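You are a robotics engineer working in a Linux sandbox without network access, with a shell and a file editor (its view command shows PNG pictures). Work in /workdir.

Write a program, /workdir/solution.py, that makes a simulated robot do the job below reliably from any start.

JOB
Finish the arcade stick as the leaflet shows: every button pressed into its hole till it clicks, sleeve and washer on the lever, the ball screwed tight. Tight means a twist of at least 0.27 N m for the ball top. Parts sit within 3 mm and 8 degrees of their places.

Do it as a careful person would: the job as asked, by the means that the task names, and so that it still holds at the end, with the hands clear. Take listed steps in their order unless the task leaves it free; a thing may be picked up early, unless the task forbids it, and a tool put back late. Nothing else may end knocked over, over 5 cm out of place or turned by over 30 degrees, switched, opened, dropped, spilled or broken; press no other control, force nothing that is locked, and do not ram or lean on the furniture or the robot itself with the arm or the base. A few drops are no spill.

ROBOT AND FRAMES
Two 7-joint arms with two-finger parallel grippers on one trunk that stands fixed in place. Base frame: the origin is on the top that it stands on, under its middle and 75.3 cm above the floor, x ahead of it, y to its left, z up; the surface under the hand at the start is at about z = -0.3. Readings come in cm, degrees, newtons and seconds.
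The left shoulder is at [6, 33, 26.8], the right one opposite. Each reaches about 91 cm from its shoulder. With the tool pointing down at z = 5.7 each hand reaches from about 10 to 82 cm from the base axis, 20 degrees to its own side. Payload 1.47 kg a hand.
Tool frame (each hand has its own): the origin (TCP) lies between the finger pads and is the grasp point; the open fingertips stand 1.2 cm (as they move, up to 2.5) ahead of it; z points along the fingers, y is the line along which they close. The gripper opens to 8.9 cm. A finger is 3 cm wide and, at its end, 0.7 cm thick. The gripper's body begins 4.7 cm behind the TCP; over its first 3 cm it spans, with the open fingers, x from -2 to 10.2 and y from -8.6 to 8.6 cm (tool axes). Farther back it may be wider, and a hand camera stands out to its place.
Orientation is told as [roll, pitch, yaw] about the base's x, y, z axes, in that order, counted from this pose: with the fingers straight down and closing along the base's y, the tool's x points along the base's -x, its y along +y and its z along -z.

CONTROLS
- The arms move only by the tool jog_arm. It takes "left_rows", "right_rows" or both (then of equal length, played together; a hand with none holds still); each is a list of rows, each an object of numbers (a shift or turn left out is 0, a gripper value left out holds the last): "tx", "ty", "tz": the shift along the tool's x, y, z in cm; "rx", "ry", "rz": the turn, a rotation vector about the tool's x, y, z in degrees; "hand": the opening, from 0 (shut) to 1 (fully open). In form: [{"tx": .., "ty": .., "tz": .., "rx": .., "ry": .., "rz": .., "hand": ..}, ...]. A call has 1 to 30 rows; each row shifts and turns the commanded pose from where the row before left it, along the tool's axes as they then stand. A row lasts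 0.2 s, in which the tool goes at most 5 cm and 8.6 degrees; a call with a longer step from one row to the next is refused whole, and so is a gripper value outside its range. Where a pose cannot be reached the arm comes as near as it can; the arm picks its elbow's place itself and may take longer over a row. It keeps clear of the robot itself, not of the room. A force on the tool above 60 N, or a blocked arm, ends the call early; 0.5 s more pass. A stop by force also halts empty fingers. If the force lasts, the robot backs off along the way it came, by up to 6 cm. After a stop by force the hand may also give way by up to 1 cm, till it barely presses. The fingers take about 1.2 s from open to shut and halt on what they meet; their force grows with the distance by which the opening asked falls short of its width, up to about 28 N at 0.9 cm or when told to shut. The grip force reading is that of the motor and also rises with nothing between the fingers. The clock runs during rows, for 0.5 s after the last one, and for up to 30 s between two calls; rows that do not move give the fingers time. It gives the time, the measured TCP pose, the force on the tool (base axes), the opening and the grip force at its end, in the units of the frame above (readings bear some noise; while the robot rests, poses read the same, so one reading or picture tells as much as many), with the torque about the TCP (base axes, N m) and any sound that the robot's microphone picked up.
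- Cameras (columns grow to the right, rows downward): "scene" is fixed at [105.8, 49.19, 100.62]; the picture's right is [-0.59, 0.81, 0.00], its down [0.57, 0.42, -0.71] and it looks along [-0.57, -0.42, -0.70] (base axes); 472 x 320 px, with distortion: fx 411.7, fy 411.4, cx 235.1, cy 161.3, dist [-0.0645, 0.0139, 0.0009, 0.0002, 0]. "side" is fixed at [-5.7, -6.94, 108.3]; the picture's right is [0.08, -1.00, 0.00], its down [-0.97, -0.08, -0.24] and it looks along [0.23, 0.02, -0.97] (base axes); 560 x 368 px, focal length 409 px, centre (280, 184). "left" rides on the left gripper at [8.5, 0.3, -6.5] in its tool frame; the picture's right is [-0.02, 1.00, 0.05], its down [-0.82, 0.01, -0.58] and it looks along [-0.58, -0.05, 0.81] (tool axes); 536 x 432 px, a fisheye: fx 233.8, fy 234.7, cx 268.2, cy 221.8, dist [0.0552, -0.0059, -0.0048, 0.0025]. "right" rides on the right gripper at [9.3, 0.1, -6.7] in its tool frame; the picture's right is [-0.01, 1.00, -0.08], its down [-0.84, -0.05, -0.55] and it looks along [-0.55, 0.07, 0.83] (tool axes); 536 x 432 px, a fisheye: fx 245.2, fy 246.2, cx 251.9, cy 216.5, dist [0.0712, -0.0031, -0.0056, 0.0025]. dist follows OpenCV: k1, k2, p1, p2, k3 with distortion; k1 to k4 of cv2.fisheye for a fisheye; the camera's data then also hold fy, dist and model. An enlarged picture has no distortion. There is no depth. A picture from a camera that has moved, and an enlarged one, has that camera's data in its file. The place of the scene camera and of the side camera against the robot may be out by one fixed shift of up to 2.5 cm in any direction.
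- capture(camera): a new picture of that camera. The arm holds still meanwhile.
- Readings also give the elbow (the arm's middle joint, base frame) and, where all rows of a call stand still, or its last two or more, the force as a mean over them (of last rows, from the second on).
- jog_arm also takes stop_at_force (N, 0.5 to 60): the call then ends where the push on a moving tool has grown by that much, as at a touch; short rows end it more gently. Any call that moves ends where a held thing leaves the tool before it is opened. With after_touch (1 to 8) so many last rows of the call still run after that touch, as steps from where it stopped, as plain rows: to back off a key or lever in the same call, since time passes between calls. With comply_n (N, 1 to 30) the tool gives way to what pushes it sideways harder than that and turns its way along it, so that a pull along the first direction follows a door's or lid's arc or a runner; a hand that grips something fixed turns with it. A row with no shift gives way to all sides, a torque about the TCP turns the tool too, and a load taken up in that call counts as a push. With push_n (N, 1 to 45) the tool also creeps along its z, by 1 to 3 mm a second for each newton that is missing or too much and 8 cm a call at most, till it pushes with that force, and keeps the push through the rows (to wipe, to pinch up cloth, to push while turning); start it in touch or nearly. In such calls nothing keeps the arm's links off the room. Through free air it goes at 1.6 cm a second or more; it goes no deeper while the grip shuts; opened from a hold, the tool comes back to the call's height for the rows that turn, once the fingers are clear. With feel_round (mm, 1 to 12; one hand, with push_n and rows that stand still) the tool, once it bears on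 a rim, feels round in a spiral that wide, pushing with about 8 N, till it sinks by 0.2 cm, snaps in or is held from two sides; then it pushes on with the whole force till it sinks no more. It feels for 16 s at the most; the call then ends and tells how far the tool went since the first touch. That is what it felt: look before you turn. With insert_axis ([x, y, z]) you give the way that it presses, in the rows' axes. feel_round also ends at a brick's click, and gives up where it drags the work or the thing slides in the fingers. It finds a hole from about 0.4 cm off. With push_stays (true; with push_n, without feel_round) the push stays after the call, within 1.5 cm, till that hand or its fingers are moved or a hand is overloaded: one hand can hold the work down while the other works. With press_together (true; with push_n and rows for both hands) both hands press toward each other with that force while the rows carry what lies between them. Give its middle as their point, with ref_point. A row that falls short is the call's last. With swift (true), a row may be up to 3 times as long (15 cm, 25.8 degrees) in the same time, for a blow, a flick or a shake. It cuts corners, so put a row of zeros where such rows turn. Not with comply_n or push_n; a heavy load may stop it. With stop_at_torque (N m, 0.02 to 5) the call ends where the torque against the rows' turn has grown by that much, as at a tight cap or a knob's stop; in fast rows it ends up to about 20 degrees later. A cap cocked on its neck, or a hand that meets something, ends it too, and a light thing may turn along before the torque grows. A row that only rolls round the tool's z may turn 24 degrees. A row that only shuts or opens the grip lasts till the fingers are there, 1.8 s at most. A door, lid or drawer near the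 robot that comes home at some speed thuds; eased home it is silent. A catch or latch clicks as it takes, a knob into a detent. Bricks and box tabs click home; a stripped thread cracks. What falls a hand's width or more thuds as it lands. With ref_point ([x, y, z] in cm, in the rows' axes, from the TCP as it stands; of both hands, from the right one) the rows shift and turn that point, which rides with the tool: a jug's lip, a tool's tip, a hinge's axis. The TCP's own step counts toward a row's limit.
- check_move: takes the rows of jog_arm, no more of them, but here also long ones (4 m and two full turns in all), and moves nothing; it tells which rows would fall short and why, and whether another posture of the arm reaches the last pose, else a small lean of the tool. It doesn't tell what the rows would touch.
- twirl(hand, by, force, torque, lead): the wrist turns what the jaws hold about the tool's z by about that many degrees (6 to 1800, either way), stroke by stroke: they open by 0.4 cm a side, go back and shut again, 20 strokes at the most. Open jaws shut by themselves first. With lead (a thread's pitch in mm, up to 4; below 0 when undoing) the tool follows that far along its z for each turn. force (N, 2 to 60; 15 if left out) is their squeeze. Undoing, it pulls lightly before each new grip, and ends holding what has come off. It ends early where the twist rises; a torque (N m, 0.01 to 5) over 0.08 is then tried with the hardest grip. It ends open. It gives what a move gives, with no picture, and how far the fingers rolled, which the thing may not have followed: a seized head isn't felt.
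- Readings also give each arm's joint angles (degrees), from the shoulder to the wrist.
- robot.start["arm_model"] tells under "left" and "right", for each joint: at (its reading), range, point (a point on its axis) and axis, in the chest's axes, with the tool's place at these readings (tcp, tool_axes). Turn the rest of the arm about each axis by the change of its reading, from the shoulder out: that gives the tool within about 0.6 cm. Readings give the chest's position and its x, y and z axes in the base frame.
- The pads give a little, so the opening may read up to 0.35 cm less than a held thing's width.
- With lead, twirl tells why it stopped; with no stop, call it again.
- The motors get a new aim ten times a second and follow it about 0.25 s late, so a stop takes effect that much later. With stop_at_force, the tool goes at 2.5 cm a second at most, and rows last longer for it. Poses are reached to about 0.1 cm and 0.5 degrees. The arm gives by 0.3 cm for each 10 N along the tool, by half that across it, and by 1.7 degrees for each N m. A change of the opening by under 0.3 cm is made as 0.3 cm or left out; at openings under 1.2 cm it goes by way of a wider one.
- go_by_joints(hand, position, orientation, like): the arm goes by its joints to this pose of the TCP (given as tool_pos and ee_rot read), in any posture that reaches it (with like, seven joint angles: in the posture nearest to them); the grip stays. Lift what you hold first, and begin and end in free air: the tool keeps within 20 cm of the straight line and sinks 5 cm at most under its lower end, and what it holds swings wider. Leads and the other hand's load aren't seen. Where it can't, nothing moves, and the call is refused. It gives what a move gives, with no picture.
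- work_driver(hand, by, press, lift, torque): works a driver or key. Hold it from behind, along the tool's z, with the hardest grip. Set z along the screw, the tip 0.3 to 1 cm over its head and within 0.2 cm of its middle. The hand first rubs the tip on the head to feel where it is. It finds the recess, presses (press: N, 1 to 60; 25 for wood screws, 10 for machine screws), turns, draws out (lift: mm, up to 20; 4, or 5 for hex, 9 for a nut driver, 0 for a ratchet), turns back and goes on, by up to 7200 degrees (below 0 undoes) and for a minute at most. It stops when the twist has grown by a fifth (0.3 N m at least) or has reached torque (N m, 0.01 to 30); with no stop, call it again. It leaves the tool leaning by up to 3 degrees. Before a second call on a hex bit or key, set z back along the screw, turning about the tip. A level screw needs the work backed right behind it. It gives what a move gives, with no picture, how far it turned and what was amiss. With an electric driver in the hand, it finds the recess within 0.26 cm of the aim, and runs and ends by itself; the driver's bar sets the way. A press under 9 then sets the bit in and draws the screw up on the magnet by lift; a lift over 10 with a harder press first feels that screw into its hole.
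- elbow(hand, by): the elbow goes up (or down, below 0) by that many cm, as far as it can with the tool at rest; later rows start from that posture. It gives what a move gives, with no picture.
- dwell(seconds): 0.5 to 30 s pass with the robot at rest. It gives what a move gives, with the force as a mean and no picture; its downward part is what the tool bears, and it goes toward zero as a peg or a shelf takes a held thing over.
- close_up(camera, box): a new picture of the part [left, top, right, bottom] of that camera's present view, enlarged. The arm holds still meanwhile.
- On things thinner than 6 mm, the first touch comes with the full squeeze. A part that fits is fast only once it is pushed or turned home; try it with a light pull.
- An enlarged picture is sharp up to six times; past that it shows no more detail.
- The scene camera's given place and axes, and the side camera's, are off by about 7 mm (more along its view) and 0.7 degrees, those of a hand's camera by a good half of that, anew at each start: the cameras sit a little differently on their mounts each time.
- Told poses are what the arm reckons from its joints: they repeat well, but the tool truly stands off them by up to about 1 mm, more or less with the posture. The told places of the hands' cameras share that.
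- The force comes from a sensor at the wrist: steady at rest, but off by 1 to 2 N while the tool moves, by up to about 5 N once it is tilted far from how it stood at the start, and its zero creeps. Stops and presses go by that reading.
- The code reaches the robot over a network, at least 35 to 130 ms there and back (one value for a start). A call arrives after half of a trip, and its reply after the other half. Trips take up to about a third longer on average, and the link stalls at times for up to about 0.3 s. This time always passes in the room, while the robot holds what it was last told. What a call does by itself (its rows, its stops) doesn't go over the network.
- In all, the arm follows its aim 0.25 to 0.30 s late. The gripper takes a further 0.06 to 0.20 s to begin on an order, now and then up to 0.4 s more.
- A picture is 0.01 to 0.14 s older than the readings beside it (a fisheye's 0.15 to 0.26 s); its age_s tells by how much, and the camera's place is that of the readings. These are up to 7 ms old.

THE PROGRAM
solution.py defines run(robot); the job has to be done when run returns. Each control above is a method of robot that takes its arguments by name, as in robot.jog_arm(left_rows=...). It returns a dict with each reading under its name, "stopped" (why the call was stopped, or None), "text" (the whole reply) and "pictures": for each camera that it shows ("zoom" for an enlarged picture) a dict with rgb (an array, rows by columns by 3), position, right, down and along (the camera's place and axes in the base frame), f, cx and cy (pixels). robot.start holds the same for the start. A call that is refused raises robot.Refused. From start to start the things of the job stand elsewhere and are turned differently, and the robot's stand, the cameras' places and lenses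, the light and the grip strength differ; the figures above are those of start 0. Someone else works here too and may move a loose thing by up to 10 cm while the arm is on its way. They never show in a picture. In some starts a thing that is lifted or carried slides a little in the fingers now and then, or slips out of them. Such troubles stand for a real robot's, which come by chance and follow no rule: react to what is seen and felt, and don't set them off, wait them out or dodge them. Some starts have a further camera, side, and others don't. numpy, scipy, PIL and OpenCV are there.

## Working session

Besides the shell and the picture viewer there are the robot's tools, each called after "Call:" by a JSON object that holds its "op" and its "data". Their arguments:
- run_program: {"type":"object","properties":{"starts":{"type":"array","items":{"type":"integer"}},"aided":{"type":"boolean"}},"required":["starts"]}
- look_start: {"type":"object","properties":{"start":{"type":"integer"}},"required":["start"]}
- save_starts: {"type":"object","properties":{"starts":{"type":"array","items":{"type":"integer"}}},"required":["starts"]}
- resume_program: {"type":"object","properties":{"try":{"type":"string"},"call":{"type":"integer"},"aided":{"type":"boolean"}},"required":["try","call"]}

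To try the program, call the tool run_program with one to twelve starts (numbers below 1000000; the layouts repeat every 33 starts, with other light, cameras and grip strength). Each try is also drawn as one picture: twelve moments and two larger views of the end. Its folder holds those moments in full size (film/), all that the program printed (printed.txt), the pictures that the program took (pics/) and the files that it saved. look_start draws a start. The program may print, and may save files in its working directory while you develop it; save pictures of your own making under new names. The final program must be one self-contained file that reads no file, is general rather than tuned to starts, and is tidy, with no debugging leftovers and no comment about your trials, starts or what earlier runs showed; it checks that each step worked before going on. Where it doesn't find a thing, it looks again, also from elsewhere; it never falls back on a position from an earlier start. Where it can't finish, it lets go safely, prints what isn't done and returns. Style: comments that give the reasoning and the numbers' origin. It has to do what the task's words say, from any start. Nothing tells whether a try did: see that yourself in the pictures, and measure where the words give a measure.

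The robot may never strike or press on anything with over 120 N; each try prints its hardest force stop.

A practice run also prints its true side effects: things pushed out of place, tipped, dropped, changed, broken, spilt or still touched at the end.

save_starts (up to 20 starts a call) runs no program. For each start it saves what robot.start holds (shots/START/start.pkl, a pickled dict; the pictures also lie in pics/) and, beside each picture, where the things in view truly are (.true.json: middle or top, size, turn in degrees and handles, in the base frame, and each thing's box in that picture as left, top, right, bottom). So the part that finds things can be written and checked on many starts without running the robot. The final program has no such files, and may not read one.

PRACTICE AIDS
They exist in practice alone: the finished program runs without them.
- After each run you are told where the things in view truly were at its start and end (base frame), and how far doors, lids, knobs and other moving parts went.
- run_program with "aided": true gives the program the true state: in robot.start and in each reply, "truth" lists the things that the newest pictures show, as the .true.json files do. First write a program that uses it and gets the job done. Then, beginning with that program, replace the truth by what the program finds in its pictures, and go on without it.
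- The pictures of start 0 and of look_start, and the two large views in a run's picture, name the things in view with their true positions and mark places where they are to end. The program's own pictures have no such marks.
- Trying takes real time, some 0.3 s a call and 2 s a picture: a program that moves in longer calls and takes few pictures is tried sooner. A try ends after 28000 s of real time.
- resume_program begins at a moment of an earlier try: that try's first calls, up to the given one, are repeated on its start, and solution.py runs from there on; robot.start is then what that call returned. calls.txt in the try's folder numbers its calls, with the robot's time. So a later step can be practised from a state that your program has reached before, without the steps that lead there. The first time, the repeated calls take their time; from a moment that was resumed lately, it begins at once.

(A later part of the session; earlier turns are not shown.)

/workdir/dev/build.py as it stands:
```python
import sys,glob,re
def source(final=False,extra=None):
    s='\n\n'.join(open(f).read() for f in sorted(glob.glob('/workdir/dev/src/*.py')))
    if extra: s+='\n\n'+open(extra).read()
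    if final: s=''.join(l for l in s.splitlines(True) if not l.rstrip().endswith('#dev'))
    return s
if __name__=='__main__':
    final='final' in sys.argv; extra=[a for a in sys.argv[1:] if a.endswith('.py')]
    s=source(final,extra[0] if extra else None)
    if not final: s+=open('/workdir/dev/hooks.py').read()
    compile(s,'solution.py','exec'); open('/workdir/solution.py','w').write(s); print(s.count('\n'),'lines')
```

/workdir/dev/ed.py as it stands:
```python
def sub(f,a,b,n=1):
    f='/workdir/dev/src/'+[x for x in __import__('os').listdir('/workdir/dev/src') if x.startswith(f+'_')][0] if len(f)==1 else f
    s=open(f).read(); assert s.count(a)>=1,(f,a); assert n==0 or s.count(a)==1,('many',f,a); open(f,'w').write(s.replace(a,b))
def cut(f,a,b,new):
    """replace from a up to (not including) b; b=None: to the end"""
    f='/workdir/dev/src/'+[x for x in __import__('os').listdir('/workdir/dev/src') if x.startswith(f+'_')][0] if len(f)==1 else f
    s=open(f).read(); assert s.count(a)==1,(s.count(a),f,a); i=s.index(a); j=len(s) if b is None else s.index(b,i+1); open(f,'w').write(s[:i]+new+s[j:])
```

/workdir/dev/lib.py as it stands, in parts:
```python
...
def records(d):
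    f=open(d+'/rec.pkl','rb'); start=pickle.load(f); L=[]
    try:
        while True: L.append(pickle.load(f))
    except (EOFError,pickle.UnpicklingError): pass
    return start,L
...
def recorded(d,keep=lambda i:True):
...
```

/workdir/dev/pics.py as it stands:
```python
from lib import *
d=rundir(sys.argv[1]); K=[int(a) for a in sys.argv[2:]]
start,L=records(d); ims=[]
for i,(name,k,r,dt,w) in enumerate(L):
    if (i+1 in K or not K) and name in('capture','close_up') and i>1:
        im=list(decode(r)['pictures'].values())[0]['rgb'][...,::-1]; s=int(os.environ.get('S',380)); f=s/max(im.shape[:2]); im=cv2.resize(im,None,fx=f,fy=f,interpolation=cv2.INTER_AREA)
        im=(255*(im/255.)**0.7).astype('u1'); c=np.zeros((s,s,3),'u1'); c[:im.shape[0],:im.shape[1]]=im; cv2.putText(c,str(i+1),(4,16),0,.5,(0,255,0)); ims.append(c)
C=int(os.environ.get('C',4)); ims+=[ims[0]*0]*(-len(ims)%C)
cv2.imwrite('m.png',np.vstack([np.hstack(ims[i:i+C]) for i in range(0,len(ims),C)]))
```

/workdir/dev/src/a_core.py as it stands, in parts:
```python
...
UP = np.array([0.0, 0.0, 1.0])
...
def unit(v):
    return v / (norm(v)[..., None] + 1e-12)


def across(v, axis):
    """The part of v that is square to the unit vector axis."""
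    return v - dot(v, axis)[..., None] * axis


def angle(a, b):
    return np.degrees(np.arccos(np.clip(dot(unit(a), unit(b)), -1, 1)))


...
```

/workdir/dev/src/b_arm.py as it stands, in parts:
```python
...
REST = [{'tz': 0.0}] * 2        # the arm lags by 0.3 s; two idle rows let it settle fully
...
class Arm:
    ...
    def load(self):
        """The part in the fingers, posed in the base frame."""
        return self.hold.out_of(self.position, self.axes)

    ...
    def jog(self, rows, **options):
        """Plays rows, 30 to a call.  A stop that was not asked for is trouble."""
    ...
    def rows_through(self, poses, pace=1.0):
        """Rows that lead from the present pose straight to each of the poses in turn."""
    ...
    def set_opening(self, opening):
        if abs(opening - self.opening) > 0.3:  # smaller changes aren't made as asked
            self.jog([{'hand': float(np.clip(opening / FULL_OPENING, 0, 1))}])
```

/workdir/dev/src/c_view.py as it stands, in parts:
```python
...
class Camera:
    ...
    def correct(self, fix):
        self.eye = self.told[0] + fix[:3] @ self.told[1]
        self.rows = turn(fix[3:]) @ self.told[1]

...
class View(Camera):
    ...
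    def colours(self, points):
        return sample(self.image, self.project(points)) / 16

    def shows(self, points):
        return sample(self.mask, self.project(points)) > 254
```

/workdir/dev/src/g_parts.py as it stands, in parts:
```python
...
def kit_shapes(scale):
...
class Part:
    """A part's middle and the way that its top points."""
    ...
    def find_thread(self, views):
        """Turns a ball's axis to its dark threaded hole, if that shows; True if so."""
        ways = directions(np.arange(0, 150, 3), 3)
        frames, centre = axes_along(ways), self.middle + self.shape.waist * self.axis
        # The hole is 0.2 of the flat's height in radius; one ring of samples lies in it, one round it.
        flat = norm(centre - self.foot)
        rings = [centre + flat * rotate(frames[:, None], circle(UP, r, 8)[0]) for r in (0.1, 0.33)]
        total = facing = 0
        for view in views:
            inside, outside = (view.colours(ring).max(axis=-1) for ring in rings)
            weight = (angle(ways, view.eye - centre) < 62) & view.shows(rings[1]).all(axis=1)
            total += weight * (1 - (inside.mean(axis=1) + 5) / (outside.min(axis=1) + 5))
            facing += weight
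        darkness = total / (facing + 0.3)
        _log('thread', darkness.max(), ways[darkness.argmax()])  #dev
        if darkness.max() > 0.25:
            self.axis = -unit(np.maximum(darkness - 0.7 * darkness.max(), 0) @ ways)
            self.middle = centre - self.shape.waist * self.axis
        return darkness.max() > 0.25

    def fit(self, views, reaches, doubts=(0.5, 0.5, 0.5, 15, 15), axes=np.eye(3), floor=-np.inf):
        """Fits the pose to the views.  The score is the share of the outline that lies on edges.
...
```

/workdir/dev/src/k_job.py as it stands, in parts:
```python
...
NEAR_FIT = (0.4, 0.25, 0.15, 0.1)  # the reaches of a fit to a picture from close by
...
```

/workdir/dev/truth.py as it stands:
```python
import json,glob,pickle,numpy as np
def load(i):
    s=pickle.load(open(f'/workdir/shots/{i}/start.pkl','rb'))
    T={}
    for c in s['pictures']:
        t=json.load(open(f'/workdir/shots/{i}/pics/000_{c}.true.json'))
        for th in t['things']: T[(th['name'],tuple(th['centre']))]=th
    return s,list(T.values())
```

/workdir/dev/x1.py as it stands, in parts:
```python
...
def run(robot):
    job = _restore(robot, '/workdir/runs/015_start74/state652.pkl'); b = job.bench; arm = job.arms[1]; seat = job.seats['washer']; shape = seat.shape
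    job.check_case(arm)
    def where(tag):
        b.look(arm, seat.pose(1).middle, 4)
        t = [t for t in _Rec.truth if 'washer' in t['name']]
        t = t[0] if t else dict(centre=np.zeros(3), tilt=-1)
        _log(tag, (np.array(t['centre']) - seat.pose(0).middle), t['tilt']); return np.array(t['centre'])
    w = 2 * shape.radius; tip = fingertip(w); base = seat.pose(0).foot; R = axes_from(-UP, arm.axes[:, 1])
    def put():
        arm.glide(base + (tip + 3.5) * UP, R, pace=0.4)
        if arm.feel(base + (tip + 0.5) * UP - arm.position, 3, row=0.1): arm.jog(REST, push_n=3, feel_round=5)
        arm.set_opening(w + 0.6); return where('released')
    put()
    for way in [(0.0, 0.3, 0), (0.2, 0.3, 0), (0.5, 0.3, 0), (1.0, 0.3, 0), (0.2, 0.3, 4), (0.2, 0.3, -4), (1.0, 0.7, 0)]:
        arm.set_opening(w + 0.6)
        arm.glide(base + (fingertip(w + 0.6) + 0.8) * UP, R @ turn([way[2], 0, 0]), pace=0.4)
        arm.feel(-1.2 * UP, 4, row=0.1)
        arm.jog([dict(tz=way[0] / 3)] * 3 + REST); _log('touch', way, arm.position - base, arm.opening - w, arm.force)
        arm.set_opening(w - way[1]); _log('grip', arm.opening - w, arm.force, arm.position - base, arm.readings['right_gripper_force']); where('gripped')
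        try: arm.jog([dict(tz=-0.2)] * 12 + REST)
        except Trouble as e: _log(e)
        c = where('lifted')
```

```bash
cd /workdir; cat runs/020_start74/log.txt | cut -c1-130; cd dev; S=300 C=5 python3 pics.py 74
```

```text
[3] case 0.86 [0.21, -0.34, -0.07]
[7] released [0.03, -0.04, 0.02] 0
[10] touch (0.0, 0.3, 0) [0.02, 0.01, 2.41] 0.63 [0.6, 0.2, -0.2]
[11] grip -0.25 [0.6, 0.2, 2.7] [0.08, 0.01, 2.56] 0.8
[12] gripped [0.03, -0.04, 0.02] 0
[14] lifted [-0.07, 0.06, 0.02] 0
[18] touch (0.2, 0.3, 0) [0.08, 0.01, 2.43] 0.63 [0.0, 1.0, 3.9]
[19] grip -0.21 [0.3, 0.5, 5.6] [0.1, -0.01, 2.51] 2.5
[20] gripped [0.13, -0.04, 0.02] 0
[22] lifted [0.03, -0.04, 0.02] 0
[26] touch (0.5, 0.3, 0) [0.21, -0.01, 2.36] 0.67 [-1.6, -1.3, 9.9]
[27]   < jog_arm 933.2 stopped in row 1 (right hand): the held thing left the tool; the commanded pose is now the measured one []
[27] Traceback (most recent call last):
  File "solution.py", line 2265, in run
    try: _run(_Rec(robot))
         ~~~~^^^^^^^^^^^^^
  File "solution.py", line 2221, in run
    arm.set_opening(w - way[1]); _log('grip', arm.opening - w, arm.force, arm.position - base, arm.readings['right_gripper_force']
    ~~~~~~~~~~~~~~~^^^^^^^^^^^^
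  File "solution.py", line 362, in set_opening
    self.jog([{'hand': float(np.clip(opening / FULL_OPENING, 0, 1))}])
    ~~~~~~~~^^^^^^^^^^^^^^^^^^^^^^^^^^^^^^^^^^^^^^^^^^^^^^^^^^^^^^^^^^
  File "solution.py", line 288, in jog
    raise Trouble(f"the {self.name} arm stopped: {reply['stopped']}")
<run_path>.Trouble: the right arm stopped: stopped in row 1 (right hand): the held thing left the tool; the commanded pose is now 

[27] real 65.26 cpu 0.59
```

```bash
cd /workdir/dev; python3 - <<'E'
s=open('x1.py').read()
s=s.replace("[(0.0, 0.3, 0), (0.2, 0.3, 0), (0.5, 0.3, 0), (1.0, 0.3, 0), (0.2, 0.3, 4), (0.2, 0.3, -4), (1.0, 0.7, 0)]","[(0.5, 0.05, 0), (0.5, 0.15, 0), (1.2, 0.1, 0), (1.2, 0.2, 0), (1.2, 0.35, 0), (0.6, 0.2, 4), (0.6, 0.2, -4), (2.0, 0.3, 0)]")
s=s.replace("arm.set_opening(w - way[1]);","arm.jog([dict(hand=(w - way[1]) / 8.9)], swift=False);").replace("arm.jog([dict(tz=way[0] / 3)] * 3 + REST)","arm.jog(arm.rows_through([(arm.position + way[0] * (0.24 * unit(across(arm.shoulder - arm.position, UP)) - UP), arm.axes)], 0.06) + REST)")
open('x1.py','w').write(s)
E
python3 build.py x1.py
```

```text
2267 lines
```

Call:
{"op": "resume_program", "data": {"try": "015_start74", "call": 630, "aided": true}}

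```text
start 74: the program ran to its end; ended at 996 s after 70 calls; force stops 1, the hardest at 60 N; side effects: fs washer is still touched; picture: runs/021_start74/film.png
truly, at the start (base frame, cm): arcade stick case middle [42.2, -24.6, 4.3], turned 59.0 degrees; shaft sleeve middle [67.0, -22.7, 0.5], turned 22.0 degrees; dust washer middle [47.0, 0.0, 1.6], turned 80.0 degrees; large red pushbutton middle [32.2, -61.0, 0.9], turned 140.0 degrees; large yellow pushbutton middle [46.3, -49.6, 1.7], turned -140.0 degrees; large green pushbutton middle [15.1, -38.8, 0.7], turned 149.0 degrees; large blue pushbutton middle [59.8, -10.2, 1.7], turned 34.0 degrees; large blue pushbutton middle [29.3, -50.4, 1.7], turned -116.0 degrees; large red pushbutton middle [48.5, -5.8, 1.7], turned -178.0 degrees; large yellow pushbutton middle [73.3, -11.7, 0.7], turned 26.0 degrees; large green pushbutton middle [15.1, -49.6, 1.1], turned 170.0 degrees; small white pushbutton middle [55.4, -14.3, 1.7], turned 20.0 degrees; small orange pushbutton middle [30.9, -35.4, 1.7], turned -168.0 degrees; small orange pushbutton middle [45.9, 13.4, 0.6], turned -117.0 degrees; small white pushbutton middle [53.3, -30.1, 1.7], turned 150.0 degrees; ball top middle [60.9, -27.0, 2.0], turned 36.0 degrees
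truly, at the end (base frame, cm): arcade stick case middle [42.4, -24.6, 4.3], turned 59.0 degrees; shaft sleeve middle [39.4, -32.2, 6.0], turned -38.0 degrees; dust washer middle [39.5, -32.2, 4.9], turned 52.0 degrees; large red pushbutton middle [46.2, -24.4, 4.3], turned -157.0 degrees; large yellow pushbutton middle [43.0, -22.5, 4.3], turned -132.0 degrees; large green pushbutton middle [50.5, -18.6, 4.3], turned 81.0 degrees; large blue pushbutton middle [47.2, -16.6, 4.3], turned 28.0 degrees; large blue pushbutton middle [45.6, -28.1, 4.3], turned -6.0 degrees; large red pushbutton middle [42.3, -26.2, 4.3], turned -152.0 degrees; large yellow pushbutton middle [48.1, -21.4, 4.3], turned 134.0 degrees; large green pushbutton middle [44.9, -19.4, 4.3], turned -64.0 degrees; small white pushbutton middle [36.7, -22.7, 4.3], turned -57.0 degrees; small orange pushbutton middle [40.4, -16.7, 4.3], turned 41.0 degrees; small orange pushbutton middle [38.5, -19.7, 4.3], turned -99.0 degrees; small white pushbutton middle [42.2, -13.6, 4.3], turned 100.0 degrees; ball top middle [61.0, -27.0, 2.0], turned 36.0 degrees
```

```bash
cd /workdir; grep -v gripped runs/021_start74/log.txt | cut -c1-110
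```

```text
[3] case 0.86 [0.21, -0.33, -0.07]
[7] released [0.03, -0.04, 0.02] 0
[10] touch (0.5, 0.05, 0) [0.05, 0.01, 2.4] 0.67 [-1.3, 1.2, 10.5]
[11] grip -0.21 [-1.0, 0.7, 12.1] [0.09, -0.0, 2.5] 3.2
[14] lifted [0.13, -0.04, 0.02] 0
[18] touch (0.5, 0.15, 0) [0.1, -0.03, 2.42] 0.63 [-0.7, -1.3, 9.9]
[19] grip -0.05 [-1.8, 0.2, 10.8] [0.09, -0.02, 2.48] 1.3
[22] lifted [-0.07, -0.04, 0.02] 0
[26] touch (1.2, 0.1, 0) [0.1, 0.02, 2.43] 0.31 [-5.0, -0.9, 25.5]
[27] grip 0.07 [-7.4, -2.2, 27.8] [0.14, 0.04, 2.44] 7.8
[29]   < jog_arm 935.9 stopped in row 6 (right hand): the held thing left the tool; the commanded pose is now 
[29] the right arm stopped: stopped in row 6 (right hand): the held thing left the tool; the commanded pose is
[30] lifted [0.23, -0.04, 0.02] 0
[34] touch (1.2, 0.2, 0) [0.08, 0.01, 2.37] 0.75 [-2.2, -0.2, 20.1]
[35]   < jog_arm 945.8 stopped in row 1 (right hand): the force on the tool passed its limit at 60 N (the read
[35] grip -0.09 [1.0, 0.2, 0.8] [0.08, 0.08, 2.65] 0.0
[37]   < jog_arm 949.4  ['stops so far: 1, the hardest at 60 N']
[38] lifted [0.03, 0.06, 0.02] 0
[39]   < jog_arm 950.5  ['stops so far: 1, the hardest at 60 N']
[40]   < jog_arm 951.7  ['stops so far: 1, the hardest at 60 N']
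[41]   < jog_arm 954.7 stopped in row 12 (right hand): the force on the tool changed by as much as was asked; 
[42]   < jog_arm 957.4  ['stops so far: 1, the hardest at 60 N']
[42] touch (1.2, 0.35, 0) [0.07, -0.01, 2.4] 0.51 [-2.7, -0.6, 19.9]
[43]   < jog_arm 959.6  ['stops so far: 1, the hardest at 60 N']
[43] grip 0.11 [-4.1, -0.6, 25.3] [0.21, -0.0, 2.47] 6.9
[45]   < jog_arm 961.6 stopped in row 8 (right hand): the held thing left the tool; the commanded pose is now 
[45] the right arm stopped: stopped in row 8 (right hand): the held thing left the tool; the commanded pose is
[46] lifted [0.23, -0.14, 0.02] 0
[47]   < jog_arm 962.9  ['stops so far: 1, the hardest at 60 N']
[48]   < jog_arm 964.3  ['stops so far: 1, the hardest at 60 N']
[49]   < jog_arm 966.8 stopped in row 10 (right hand): the force on the tool changed by as much as was asked; 
[50]   < jog_arm 968.4  ['stops so far: 1, the hardest at 60 N']
[50] touch (0.6, 0.2, 4) [0.21, -0.02, 2.48] 0.63 [1.6, -1.0, 7.3]
[51]   < jog_arm 969.5  ['stops so far: 1, the hardest at 60 N']
[51] grip -0.09 [1.4, -1.7, 10.3] [0.34, -0.05, 2.58] 1.6
[53]   < jog_arm 973.0  ['stops so far: 1, the hardest at 60 N']
[54] lifted [-0.07, 0.06, 0.02] 0
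[55]   < jog_arm 974.3  ['stops so far: 1, the hardest at 60 N']
[56]   < jog_arm 976.0  ['stops so far: 1, the hardest at 60 N']
[57]   < jog_arm 978.2 stopped in row 8 (right hand): the force on the tool changed by as much as was asked; t
[58]   < jog_arm 979.9  ['stops so far: 1, the hardest at 60 N']
[58] touch (0.6, 0.2, -4) [-0.09, 0.07, 2.53] 0.75 [-2.6, 1.4, 12.4]
[59]   < jog_arm 981.1  ['stops so far: 1, the hardest at 60 N']
[59] grip -0.05 [-9.1, 2.3, 18.0] [-0.31, 0.12, 2.61] 5.8
[61]   < jog_arm 984.6  ['stops so far: 1, the hardest at 60 N']
[62] lifted [-0.07, -0.04, 0.02] 0
[63]   < jog_arm 985.8  ['stops so far: 1, the hardest at 60 N']
[64]   < jog_arm 987.2  ['stops so far: 1, the hardest at 60 N']
[65]   < jog_arm 990.2 stopped in row 12 (right hand): the force on the tool changed by as much as was asked; 
[66]   < jog_arm 993.4  ['stops so far: 1, the hardest at 60 N']
[66] touch (2.0, 0.3, 0) [0.06, 0.02, 2.33] 0.87 [-8.3, -0.3, 40.8]
[67]   < jog_arm 995.0  ['stops so far: 1, the hardest at 60 N']
[67] grip -0.25 [-9.5, 1.5, 43.6] [0.08, 0.06, 2.48] 10.9
[69]   < jog_arm 996.2 stopped in row 1 (right hand): the held thing left the tool; the commanded pose is now 
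[69] the right arm stopped: stopped in row 1 (right hand): the held thing left the tool; the commanded pose is
[70] lifted [0.23, -0.04, 0.02] 0
[70] real 175.09 cpu 1.29
```

```bash
cd /workdir/runs; grep -E 'left the tool|SLID|no longer' 01[2-5]*/log.txt | cut -c1-150; cat ../dev/t_mock.py | head -40; cat ../dev/t_parts.py
```

```text
013_start44/log.txt:[282] TROUBLE small button 1 it is no longer where it was
014_start71/log.txt:[176] TROUBLE small button 1 it is no longer where it was seen
014_start77/log.txt:[203]   < jog_arm 198.9 stopped in row 4 (left hand): the held thing left the tool; the commanded pose is now the measured one []
014_start77/log.txt:[203] TROUBLE small button 2 the left arm stopped: stopped in row 4 (left hand): the held thing left the tool; the commanded pose 
014_start77/log.txt:[223] SLID ERR [0.02, -0.07, -0.13] tilt 5/4
014_start77/log.txt:[292] SLID ERR [0.02, 0.05, -0.12] tilt 3/1
014_start90/log.txt:[216] SLID ERR [0.07, -0.01, -0.16] tilt 2/0
014_start90/log.txt:[289] SLID ERR [0.3, -0.09, -0.11] tilt 1/0
014_start90/log.txt:[442] SLID ERR [0.13, -0.1, -0.04] tilt 0/0
014_start90/log.txt:[668] TROUBLE sleeve it is no longer where it was seen
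014_start90/log.txt:[1250] TROUBLE sleeve it is no longer where it was seen
015_start58/log.txt:[225] TROUBLE small button 3 it is no longer where it was seen
015_start74/log.txt:[342] SLID ERR [0.01, -0.09, 0.02] tilt 94/94
015_start74/log.txt:[641] SLID ERR [1.25, 0.01, -0.04] tilt 48/35
015_start74/log.txt:[646] SLID ERR [1.2, -0.04, -1.21] tilt 8/21
015_start74/log.txt:[652]   < jog_arm 942.3 stopped in row 4 (right hand): the held thing left the tool; the commanded pose is now the measured one []
015_start88/log.txt:[216] SLID ERR [0.08, 0.01, -0.21] tilt 1/1
015_start88/log.txt:[326] TROUBLE upper button 2 it is no longer where it was seen
from lib import *
import lib
class Stop(Exception): pass
def sp(*a): raise Stop
lib.standing_points=sp
for i in range(33):
    m=Mock(i); b=Bench(m); log=[]
    for a in b.arms:
        m.A[a.name].sweep=np.array([-170,170]); q=a.joints; p,R=a.position,a.axes; p[2]=max(p[2],40); j,s=a.inverse(p,R); a.readings.update(m.put(a.name,j if s>0 else q)); log.append(round(float(s)))
    b.look=lambda arm,*a: log.append((arm.name[0],Camera(arm).eye.round().tolist(),arm.joints.round().tolist()))
    for a in b.arms: a.glide=lambda *a,**k:None; a.follow=lambda *a,**k:None
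    try: b.glance()
    except Stop: pass
    except Trouble as e: log.append(e)
    print(i,*log[:3],[a.position.round().tolist() for a in b.arms if norm(a.joints-a.parked)<1],''.join(m.n))
from lib import *
def survey_views(n):
    s,A,V=recorded(n,lambda i:i<175); b=Bench.__new__(Bench); b.arms=A; b.room=Room(A); b.case=Case()
    V=[v for v in V if ('survey' in v.where or 'picture' in v.where) and 'glance' not in v.where and 'collect' not in v.where]; F=[v for v in V if v.bend is not None]
    k=0
    while not b.case.search(F[k:k+1],F[k].eye,(50,50)): k+=1
    F=F[k+1:]; Z=[v for v in V if v.bend is None]; return s,b,F,Z
def bench(n):
    s,b,F,Z=survey_views(n); b.go_round=lambda *a,**k: []; b.understand(list(zip(F[::2],F[1::2])),Z); return s,b,F,Z
if __name__=='__main__':
  import lib
  for n in sys.argv[1:]:
    lines=[]; lib._log=lambda *a: lines.append(a); t=time.time(); s,b,F,Z=bench(n); T={(t['name'],tuple(np.round(np.array(t['centre'][:2])/3))):t for v in F for t in v.truth or [] if kind(t)!='case'}.values() or [t for t in load(int(n)%33)[1] if kind(t)!='case']
    print(n,'time',round(time.time()-t),[(a[0],round(float(a[2] if a[0]=='calibrated' else a[1]),2)) for a in lines if a[0] in('calibrated','mat','plan','thread')],len(b.parts),'clutter',b.room.clutter.n); o=[]
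    for t in T:
        q=min(b.parts,key=lambda q:norm(q.middle-t['centre'])); e=norm(q.middle-t['centre']); o.append((round(q.score,2),kind(t)[:2]))
        if e>.35 or kind(t) not in q.shape.name or abs(q.tilt-t['tilt'])>5: print('   OFF',t['name'],t['centre'],t['tilt'],q.shape.name,q.middle,round(q.tilt),[(a[1],a[2][:6],round(a[4]),round(float(a[5]),2)) for a in lines if a[0]=='   not' and norm(a[3]-t['centre'])<1.5])
    print('  ',*['%s%.2f'%(k,x) for x,k in sorted(o)[:6]]); print('   not:',[(a[1],a[2][:6],a[3].round().astype(int).tolist(),round(float(a[5]),2)) for a in sorted([a for a in lines if a[0]=='   not'],key=lambda a:-a[5])[:4]])
```

```bash
cd /workdir/runs; grep -E 'calibrated|TROUBLE|sweep|leaflet' 015_start34/log.txt | cut -c1-220;  awk -F'[][]' '$2>=540' 015_start58/log.txt | grep -v 'hardest\|leant' | cut -c1-150 | grep -v '\] case\|\] down\|gripped' | head -90
```

```text
[15] leaflet 2067 1076 [29.48, -3.48, 13.15] [36.02, 15.23] [0.67, 0.55, 0.5]
[15] sweep left -36.1 [-120.0, -16.0] -1.54 18.0
[15] sweep right 98.0 [-120.0, 120.0] 12.5 -50.0
[151] calibrated 19 0.12 [36.24, 30.47, 4.82] 1.03 [0.38, 0.03, 0.02, 0.26, 0.46, 0.17] [0.51, 0.27, -0.16, 0.03, 0.59, -0.02]
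[151] TROUBLE the views of the case do not agree
[289] calibrated 21 0.77 [45.91, 27.37, 4.65] 1.04 [-0.1, 0.15, 0.41, 0.03, -0.15, 0.04] [0.47, 0.02, -0.02, 0.36, 0.71, -0.16]
[289] leaflet 5078 3251 [22.17, 6.84, 12.03] [23.24, 14.96] [0.67, 0.54, 0.5]
[289] sweep left -60.8 [-120.0, 120.0] 0.74 18.0
[289] sweep right 66.9 [-120.0, 120.0] 15.96 -52.0
[322] recalibrated 0.26 0.83 [45.88, 27.46, 4.91] 104.07 [-0.1, 0.33, 0.19, -0.03, -0.18, 0.21] [0.27, 0.08, -0.17, 0.38, 0.66, -0.0]
[542] seated 0.69 [0.02, 0.03, -0.05] 2.0 ERR [0.03, 0.02, 0.11] tilt 0/0
[542] DONE washer 729.9
[542] PICK ball left [78.29, 28.67, 1.35] 0.0 lam 7.5 cost 2.15
[546] hover 0.94 [-0.0, -0.06, 0.0] hue 3 ERR [-0.01, 0.11, 0.06] tilt 0/54
[546] thread 0.07 [-0.09, 0.54, 0.84]
[552] hold 0.98 [-0.05, -0.0, -0.02] slid 0.98 [0.07, -0.0, -0.07] 0.0 ERR [-0.18, -0.08, -0.0] tilt 0/55
[552] PUT [48.76, -16.85, 2.42] 0.0 0.71
[558] hover 0.92 [-0.14, -0.12, -0.03] hue 3 ERR [0.1, 0.01, 0.1] tilt 0/55
[558] thread 0.03 [0.19, -0.87, 0.45]
[558] PICK ball left [48.7, -16.89, 2.42] 0.0 lam 0.0 cost 0.0
[561] hover 0.93 [0.03, -0.02, -0.03] hue 2 ERR [0.12, -0.01, 0.1] tilt 0/55
[561] thread 0.0 [-0.33, -0.37, 0.87]
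[572] thread 0.0 [0.0, 0.0, 1.0]
[572] SHOWN not 0.91 ERR [0.12, 0.01, 0.11] tilt 57/4
[575] thread 0.0 [0.0, 0.0, 1.0]
[575] SHOWN not 0.98 ERR [0.15, 0.17, 0.06] tilt 57/77
[578] thread 0.0 [0.0, 0.0, 1.0]
[578] SHOWN not 0.94 ERR [0.05, -0.06, 0.14] tilt 57/115
[581] thread 0.0 [0.0, 0.0, 1.0]
[581] SHOWN not 0.98 ERR [-0.02, 0.13, 0.11] tilt 57/69
[586] hold 0.96 [-0.11, 0.01, -0.02] slid 0.97 [0.12, 0.01, -0.14] 0.0 ERR [-0.24, 0.04, 0.1] tilt 0/58
[590] lowered 0 0.61 [0.06, -0.04, 0.28] [-1.2, 0.9, 3.4]
[592] lowered 0.2 0.61 [0.15, -0.07, 0.29] [0.2, -0.2, 8.8]
[594] lowered 0.35 0.61 [0.18, -0.08, 0.29] [0.5, 0.2, 14.7]
[596] lowered 0.2 0.61 [0.15, -0.05, 0.28] [1.3, 0.2, 19.5]
[599] hold 0.95 [0.04, 0.02, -0.01] slid 0.96 [0.13, 0.0, -0.15] 0.0 ERR [-0.18, 0.07, 0.12] tilt 1/58
[603] lowered 0 0.61 [0.05, 0.0, 0.27] [-1.9, 1.2, 5.2]
[605] lowered 0.2 0.61 [0.14, 0.0, 0.29] [-0.1, 0.9, 10.5]
[607] lowered 0.35 0.61 [0.16, -0.04, 0.29] [0.3, 1.4, 16.5]
[609] lowered 0.2 0.61 [0.15, -0.07, 0.26] [0.7, 1.7, 21.6]
[612] hold 0.95 [-0.0, -0.01, -0.02] slid 0.96 [0.11, -0.0, -0.12] 0.0 ERR [-0.22, 0.07, 0.08] tilt 1/58
[616] lowered 0 0.61 [0.04, 0.02, 0.29] [-1.7, 1.2, 5.0]
[618] lowered 0.2 0.61 [0.12, -0.02, 0.29] [0.3, 0.7, 10.4]
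[620] lowered 0.35 0.61 [0.16, -0.05, 0.29] [0.4, 0.2, 16.5]
[622] lowered 0.2 0.61 [0.15, -0.04, 0.29] [0.4, 1.0, 23.1]
[627] hold 0.97 [0.01, 0.02, -0.02] slid 0.98 [0.09, 0.01, -0.1] 0.0 ERR [-0.22, 0.11, 0.12] tilt 0/59
[627] PUT [48.76, -16.85, 2.43] 0.0 0.01
[633] hover 0.92 [-0.31, 0.25, -0.04] hue 2 ERR [0.01, 0.05, 0.1] tilt 0/54
[633] thread 0.04 [-0.03, 0.45, 0.89]
[633] PICK ball left [48.41, -16.65, 2.43] 0.0 lam 0.0 cost 0.0
[635] hover 0.93 [0.02, -0.01, -0.03] hue 2 ERR [0.03, 0.04, 0.1] tilt 0/54
[635] thread 0.03 [-0.66, -0.72, 0.21]
[647] thread 0.04 [0.21, -0.91, -0.36]
[647] SHOWN not 1.0 ERR [0.01, 0.16, 0.07] tilt 85/111
[650] thread 0.0 [0.0, 0.0, 1.0]
[650] SHOWN not 1.0 ERR [0.08, 0.18, 0.05] tilt 85/131
[653] SHOWN not 0.33 ERR [0.04, 0.27, 0.14] tilt 85/63
[656] thread 0.0 [0.0, 0.0, 1.0]
[656] SHOWN not 0.99 ERR [0.05, 0.17, 0.06] tilt 85/41
[657] REFUSED go_by_joints it found no way there; nothing moved
[662] hold 0.98 [-0.01, 0.03, 0.02] slid 0.99 [-0.08, -0.0, 0.08] 0.0 ERR [0.1, 0.1, -0.16] tilt 0/55
[666] lowered 0 0.61 [0.02, -0.04, 0.57] [0.0, 0.0, 0.3]
[668] lowered 0.2 0.61 [0.07, -0.05, 0.56] [-0.9, 0.9, 10.0]
[670] lowered 0.35 0.61 [0.26, -0.1, 0.53] [0.9, 1.0, 19.2]
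[672] lowered 0.2 0.61 [0.15, -0.15, 0.35] [-0.4, 0.2, 1.0]
[674] hold 0.98 [-0.13, -0.01, -0.02] slid 0.97 [0.05, 0.0, -0.05] 0.0 ERR [0.0, 0.07, 0.06] tilt 2/62
[678] lowered 0 0.61 [0.05, -0.06, 0.41] [-0.5, 0.6, 5.9]
[680] lowered 0.2 0.61 [0.12, -0.15, 0.41] [-2.0, -0.2, 13.7]
[682] lowered 0.35 0.61 [0.15, -0.18, 0.41] [-0.7, -1.2, 20.0]
[684] lowered 0.2 0.61 [0.19, -0.18, 0.4] [0.5, -2.2, 27.0]
[687] hold 0.97 [-0.04, 0.0, -0.02] slid 0.97 [0.1, 0.01, -0.11] 0.0 ERR [-0.13, 0.12, 0.04] tilt 1/62
[691] lowered 0 0.61 [0.04, -0.07, 0.42] [-0.1, 0.0, 4.9]
[693] lowered 0.2 0.61 [0.11, -0.17, 0.4] [-1.6, -0.5, 13.4]
[695] lowered 0.35 0.61 [0.13, -0.19, 0.4] [0.3, -1.9, 18.7]
[697] lowered 0.2 0.61 [0.15, -0.19, 0.39] [-0.6, -3.1, 26.2]
[702] hold 0.96 [0.0, 0.02, -0.02] slid 0.96 [0.06, 0.01, -0.06] 0.0 ERR [-0.06, 0.15, 0.07] tilt 0/61
[702] PUT [48.76, -16.85, 2.38] 0.0 0.01
[708] hover 0.92 [0.14, 0.24, -0.02] hue 2 ERR [0.09, 0.03, 0.06] tilt 0/54
[708] thread 0.0 [-0.2, -0.46, 0.87]
[708] PICK ball left [48.89, -16.67, 2.38] 0.0 lam 0.0 cost 0.0
[709] hover 0.92 [0.0, 0.01, -0.01] hue 2 ERR [0.09, 0.03, 0.06] tilt 0/54
[709] thread 0.0 [-0.2, -0.46, 0.87]
[720] thread 0.0 [0.0, 0.0, 1.0]
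[720] SHOWN not 0.94 ERR [0.12, 0.21, 0.05] tilt 57/12
[723] thread 0.0 [0.0, 0.0, 1.0]
[723] SHOWN not 0.83 ERR [0.1, 0.17, 0.1] tilt 56/60
[726] thread 0.0 [0.0, 0.0, 1.0]
[726] SHOWN not 0.98 ERR [0.06, 0.03, 0.11] tilt 56/110
[729] thread 0.0 [0.0, 0.0, 1.0]
[729] SHOWN not 0.98 ERR [0.11, 0.22, 0.11] tilt 56/81
[734] hold 0.88 [0.02, 0.01, 0.02] slid 0.89 [-0.06, -0.0, 0.06] 0.0 ERR [0.06, 0.08, -0.08] tilt 0/55
[738] lowered 0 0.61 [0.07, 0.02, 0.51] [-0.1, 0.4, 0.6]
[740] lowered 0.2 0.61 [0.0, 0.08, 0.5] [-0.5, 0.5, 0.8]
[742] lowered 0.35 0.61 [0.01, 0.03, 0.49] [-0.3, 0.5, 0.8]
[744] lowered 0.2 0.61 [0.04, 0.04, 0.49] [-2.7, 2.3, 11.0]
[747] hold 0.86 [-0.06, 0.01, 0.02] slid 0.86 [-0.11, -0.01, 0.11] 0.0 ERR [0.05, 0.17, -0.16] tilt 0/58
[751] lowered 0 0.61 [-0.0, -0.05, 0.56] [0.1, 0.3, 0.1]
[753] lowered 0.2 0.61 [0.05, -0.02, 0.54] [-2.5, 1.9, 11.0]
[755] lowered 0.35 0.61 [0.17, -0.1, 0.53] [-2.4, 2.7, 19.6]
[757] lowered 0.2 0.61 [0.19, -0.12, 0.51] [0.0, 1.2, 26.7]
```

```bash
cd /workdir/dev; awk -F'[][]' '$2>=758' ../runs/015_start58/log.txt | grep -E 'thread|SHOWN|PUT|lowered 0 |twirl' | grep -v hardest | cut -c1-110; S=250 C=6 python3 pics.py 58 572 575 578 581 647 650 653 656 720 723 726 729 546 558 633 708
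```

```text
[764] lowered 0 0.61 [0.07, 0.01, 0.52] [-2.5, 2.1, 6.5]
[775] PUT [48.76, -16.85, 2.43] 0.0 0.01
[781] thread 0.04 [-0.63, -0.74, 0.26]
[782] thread 0.02 [-0.6, -0.73, 0.31]
[794] thread 0.64 [-0.52, -0.62, 0.59]
[794] SHOWN 1.0 51.99 ERR [0.02, 0.09, 0.06] tilt 125/129
[800] PUT [48.76, -16.85, 2.55] 57.0 0.8
[806] thread 0.0 [0.48, 0.25, 0.84]
[812] thread 0.03 [0.84, -0.31, 0.45]
[823] thread 0.6 [-0.1, 0.99, -0.05]
[823] SHOWN 0.97 2.7 ERR [0.04, -0.05, 0.01] tilt 86/84
[832] lowered 0 0.61 [-0.02, 0.04, 0.65] [0.5, 0.1, 2.2]
[850] twirl None 720.0 -0.27
[851] twirl the twist at the wrist rose to the torque asked for 9.0 -0.28
```

View /workdir/dev/m.png

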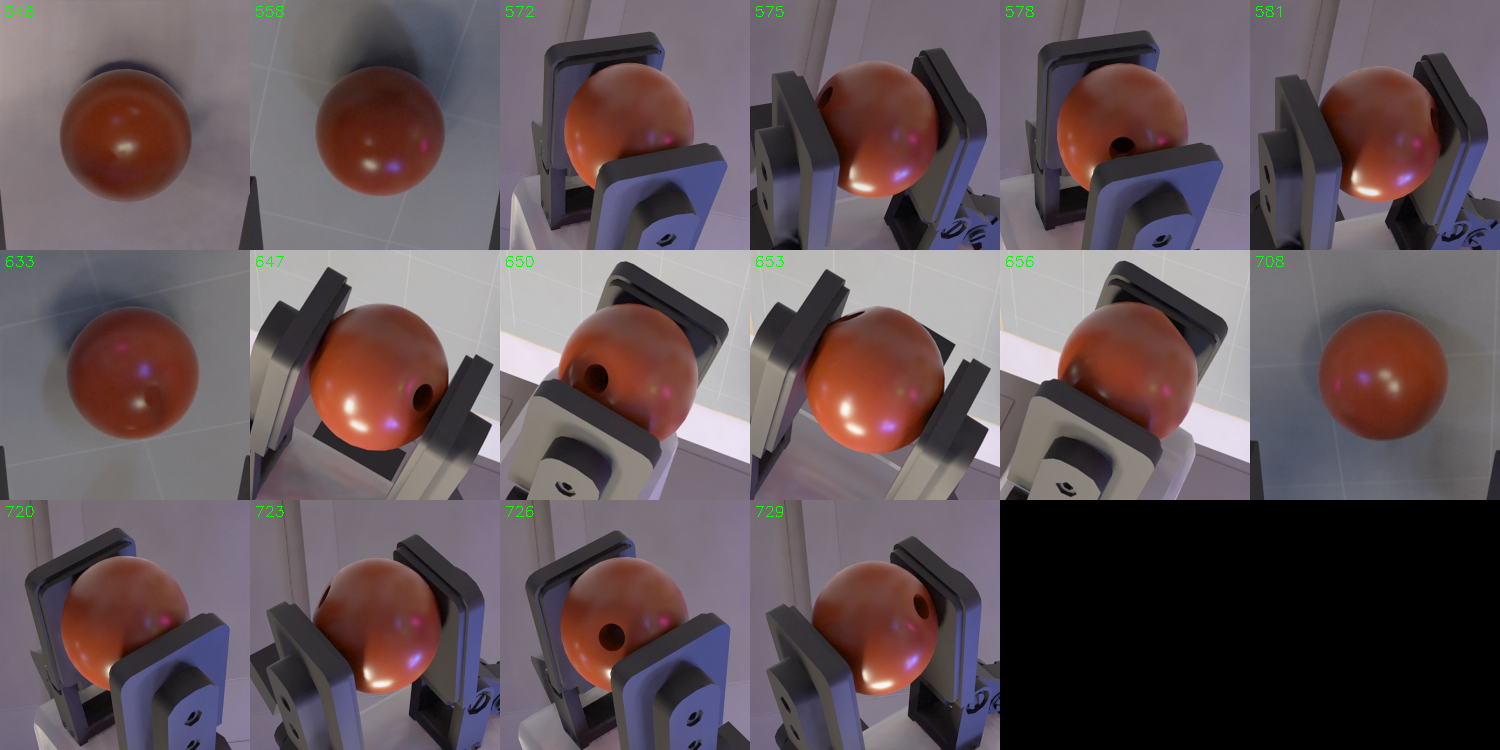

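```bash
cd /workdir/dev; cat src/c_view.py
```

```text
# ------------------------------------------------------------------------------------ pictures

FIELD = 61  # the fisheyes' image circle ends a few degrees beyond this angle from their axis


def sample(image, pixels):
    """An image's values at any array of (column, row) places."""
    flat = pixels.reshape(-1, 2).astype(np.float32)
    padded = np.resize(flat, (len(flat) // 1024 + 1, 1024, 2))  # cv2 limits a map's sides
    values = cv2.remap(image, padded, None, cv2.INTER_LINEAR)
    values = values.reshape((-1,) + image.shape[2:])[:len(flat)]
    return values.reshape(pixels.shape[:-1] + image.shape[2:]).astype(np.float32)


class Camera:
    """A hand's camera at one place, as a fisheye or enlarged."""

    def __init__(self, arm, picture=None):
        self.arm = arm
        if picture is None:
            picture = arm.optics
            self.told = arm.position + arm.axes @ arm.eye, arm.eye_axes @ arm.axes.T
        else:
            self.told = (np.array(picture['position']),
                         np.array([picture[k] for k in ('right', 'down', 'along')]))
        self.focal = np.array([picture['f'], picture.get('fy', picture['f'])])
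        # The told centre counts from a pixel's corner, cv2 from its middle.
        self.centre = np.array([picture['cx'], picture['cy']]) - 0.5
        self.bend = picture['dist'] if picture.get('model') == 'fisheye' else None
        self.size = np.array(picture['rgb'].shape[1::-1])
        self.correct(arm.lens_fix)

    def correct(self, fix):
        self.eye = self.told[0] + fix[:3] @ self.told[1]
        self.rows = turn(fix[3:]) @ self.told[1]

    def project(self, points):
        seen = (points - self.eye) @ self.rows.T
        if self.bend is None:
            return self.centre + self.focal * seen[..., :2] / np.maximum(seen[..., 2:], 1e-3)
        off = np.arctan2(norm(seen[..., :2]), seen[..., 2])
        bent = off * np.polyval([*self.bend[::-1], 1], off * off)
        return self.centre + self.focal * unit(seen[..., :2]) * bent[..., None]

    def detail(self, point):
        """Pixels to a cm at that point."""
        depth = norm(point - self.eye) if self.bend is not None else (point - self.eye) @ self.rows[2]
        return self.focal[0] / np.maximum(depth, 1e-3)

    def open_pixels(self, balls):
        """255 where the picture shows the room, 0 outside the image circle and behind balls."""
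        mask = np.zeros(self.size[::-1], np.uint8)
        rim = self.eye + turn([0, FIELD, 0]) @ UP @ self.rows
        radius = norm(self.project(rim) - self.centre)
        cv2.circle(mask, self.centre.astype(int), int(radius), 255, -1)
        sight = balls[:, :3] - self.eye
        near = (angle(sight, self.rows[2]) < 75) & (norm(sight) > 1.5 * balls[:, 3])
        ring = heading(np.arange(0, 360, 30))
        for ball, frame in zip(balls[near], axes_along(sight[near])):
            outline = self.project(ball[:3] + (1.15 * ball[3] + 0.08) * ring @ frame.T)
            if np.abs(outline).max() < 3e4:
                cv2.fillConvexPoly(mask, outline.astype(np.int32), 0)
        mask[[0, -1]] = mask[:, [0, -1]] = 0
        return cv2.erode(mask, np.ones((5, 5), np.uint8))


class View(Camera):
    """A picture, lightly smoothed, with the robot's own parts masked out."""

    def __init__(self, arm, picture, balls):
        super().__init__(arm, picture)
        # Sixteen steps to a grey level keep what the smoothing gains in dark parts.
        self.image = cv2.GaussianBlur(picture['rgb'].astype(np.uint16) * 16, (0, 0), 0.9)
        self.mask = self.open_pixels(balls)
        steps = np.diff(self.image[::4, ::2].astype(np.float32), axis=1) / 16
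        shown = self.mask[::4, 2::2] > 0
        # Most of a picture is plain, so the median step between pixels is its grain.
        self.grain = max(np.median(norm(steps)[shown]), 0.5) if shown.any() else 1.0

    def colours(self, points):
        return sample(self.image, self.project(points)) / 16

    def shows(self, points):
        return sample(self.mask, self.project(points)) > 254
```

```bash
cd /workdir/dev; export OMP_NUM_THREADS=1; python3 - <<'E'
from ed import *
cut('g',"            inside, outside = (view.colours(ring).max","            facing += weight","""            inside, outside = (view.colours(ring) for ring in rings)
            # The ball is vivid and the fingers are not; they may hide a quarter of the outer ring.
            vivid = np.sort(np.ptp(outside, axis=-1))[:, 2]
            weight = (angle(ways, view.eye - centre) < 62) & view.shows(rings[1]).any(axis=1)
            total += weight * np.maximum(1 - (inside.max(axis=-1).mean(axis=1) + 5) / (vivid + 5), 0)
""")
E
cat > t_thread.py <<'E'
from lib import *
import lib
for n in sys.argv[1:]:
    d=sorted(glob.glob(f'/workdir/runs/015_start{n}'))[0]; _,L=records(d)
    keep={i+1 for i,l in enumerate(L) if l[0]=='close_up' and i>480 and ('check_thread' in l[4] or 'check_part' in l[4]) and any('ball' in t['name'] for t in l[2].get('truth',[]))}; del L
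    s,A,V=recorded(d,lambda i:i in keep); S=pickle.load(open(sorted(glob.glob(d+'/state*.pkl'))[0],'rb')); sh=kit_shapes(S['case'][2])['ball']; out=[]
    for a,f in zip(A,S['fix']): a.lens_fix=f
    for v in V:
        v.correct(v.arm.lens_fix); t=[t for t in v.truth if 'ball' in t['name']][0]; b=Part(sh,np.array(t['centre']))
        if b.fit([v],NEAR_FIT)<.5: continue
        r=[]; lib._log=lambda *a:r.append(a[1]); b.find_thread([v]); out.append('%d:%.2f %d/%d'%(v.call,r[0],b.tilt,t['tilt']))
    print(n,*out,sep=' | ')
E
python3 t_thread.py 58 88 110 104 34; python3 t_parts.py 88 58 90 2>&1 | cut -c1-260
```

```text
58 | 546:0.00 0/54 | 558:0.00 0/55 | 561:0.00 0/55 | 572:0.00 0/4 | 575:0.00 0/77 | 578:0.54 110/115 | 581:0.03 0/69 | 633:0.00 0/54 | 635:0.00 0/54 | 647:0.58 109/111 | 650:0.49 128/131 | 656:0.00 0/41 | 708:0.00 0/54 | 709:0.00 0/54 | 720:0.18 0/12 | 723:0.06 0/60 | 726:0.00 0/110 | 729:0.49 79/81 | 781:0.00 0/54 | 782:0.00 0/54 | 794:0.63 128/129 | 806:0.00 0/54 | 812:0.00 0/54 | 823:0.55 85/84
88 | 582:0.00 0/153 | 596:0.00 0/55 | 600:0.00 0/55 | 611:0.00 0/42 | 614:0.02 0/45 | 625:0.00 0/0 | 631:0.00 0/0 | 642:0.37 51/58 | 645:0.54 59/60
110 | 574:0.00 0/0
104 | 638:0.00 0/0
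34 | 693:0.00 0/0
88 time 28 [('calibrated', 0.97), ('mat', 0.43), ('plan', 0.46), ('plan', 0.25), ('plan', 0.79), ('thread', 0.42)] 15 clutter 30717
   sm0.66 sl0.69 wa0.69 ba0.70 la0.75 la0.79
   not: []
58 time 27 [('calibrated', 0.92), ('mat', 0.53), ('plan', 0.84), ('thread', 0.0)] 15 clutter 23410
   OFF ball top [78.3, 28.5, 1.3] 54 ball [78.29 28.67  1.48] 0 []
   ba0.68 sl0.68 wa0.69 la0.72 sm0.76 la0.78
   not: []
90 time 57 [('calibrated', 0.79), ('mat', 0.5), ('plan', 0.72)] 12 clutter 18672
   OFF shaft sleeve [33.6, -1.0, -0.2] 90 large button [ 50.87 -11.3    1.21] 0 [(1, 'sleeve', 94, 0.54)]
   OFF large blue pushbutton [34.5, -23.9, 0.5] 0 small button [ 46.35 -22.55   1.21] 0 [(0, 'large ', 3, 0.61), (0, 'ball', 0, 0.42), (1, 'ball', 0, 0.42), (2, 'large ', 3, 0.61), (2, 'ball', 0, 0.42)]
   OFF ball top [21.0, 33.5, 0.8] 153 washer [34.58 29.42  1.24] 0 [(0, 'large ', 12, 0.58), (0, 'ball', 0, 0.54), (1, 'ball', 0, 0.54), (2, 'large ', 12, 0.58), (2, 'ball', 0, 0.54)]
   la0.67 la0.68 sm0.68 sm0.68 ba0.72 la0.72
   not: [(0, 'large ', [34, -24, 0], 0.61), (2, 'large ', [34, -24, 0], 0.61), (0, 'large ', [21, 33, 0], 0.58), (2, 'large ', [21, 33, 0], 0.58)]
```

```bash
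cd /workdir/dev; export OMP_NUM_THREADS=1; python3 - <<'E'
from ed import *
sub('g',"weight = (angle(ways, view.eye - centre) < 62) & view.shows(rings[1]).any(axis=1)","weight = angle(ways, view.eye - centre) < 62")
E
python3 t_thread.py 58 88;  S=250 C=5 python3 pics.py /workdir/runs/015_start88 582 611 614 642 645
```

```text
58 | 546:0.00 0/54 | 558:0.00 0/55 | 561:0.00 0/55 | 572:0.31 146/4 | 575:0.00 0/77 | 578:0.58 111/115 | 581:0.03 0/69 | 633:0.00 0/54 | 635:0.00 0/54 | 647:0.58 109/111 | 650:0.49 129/131 | 656:0.00 0/41 | 708:0.00 0/54 | 709:0.00 0/54 | 720:0.33 151/12 | 723:0.06 0/60 | 726:0.57 109/110 | 729:0.49 80/81 | 781:0.00 0/54 | 782:0.00 0/54 | 794:0.63 128/129 | 806:0.00 0/54 | 812:0.00 0/54 | 823:0.55 85/84
88 | 582:0.00 0/153 | 596:0.00 0/55 | 600:0.00 0/55 | 611:0.00 0/42 | 614:0.02 0/45 | 625:0.00 0/0 | 631:0.00 0/0 | 642:0.53 56/58 | 645:0.54 59/60
```

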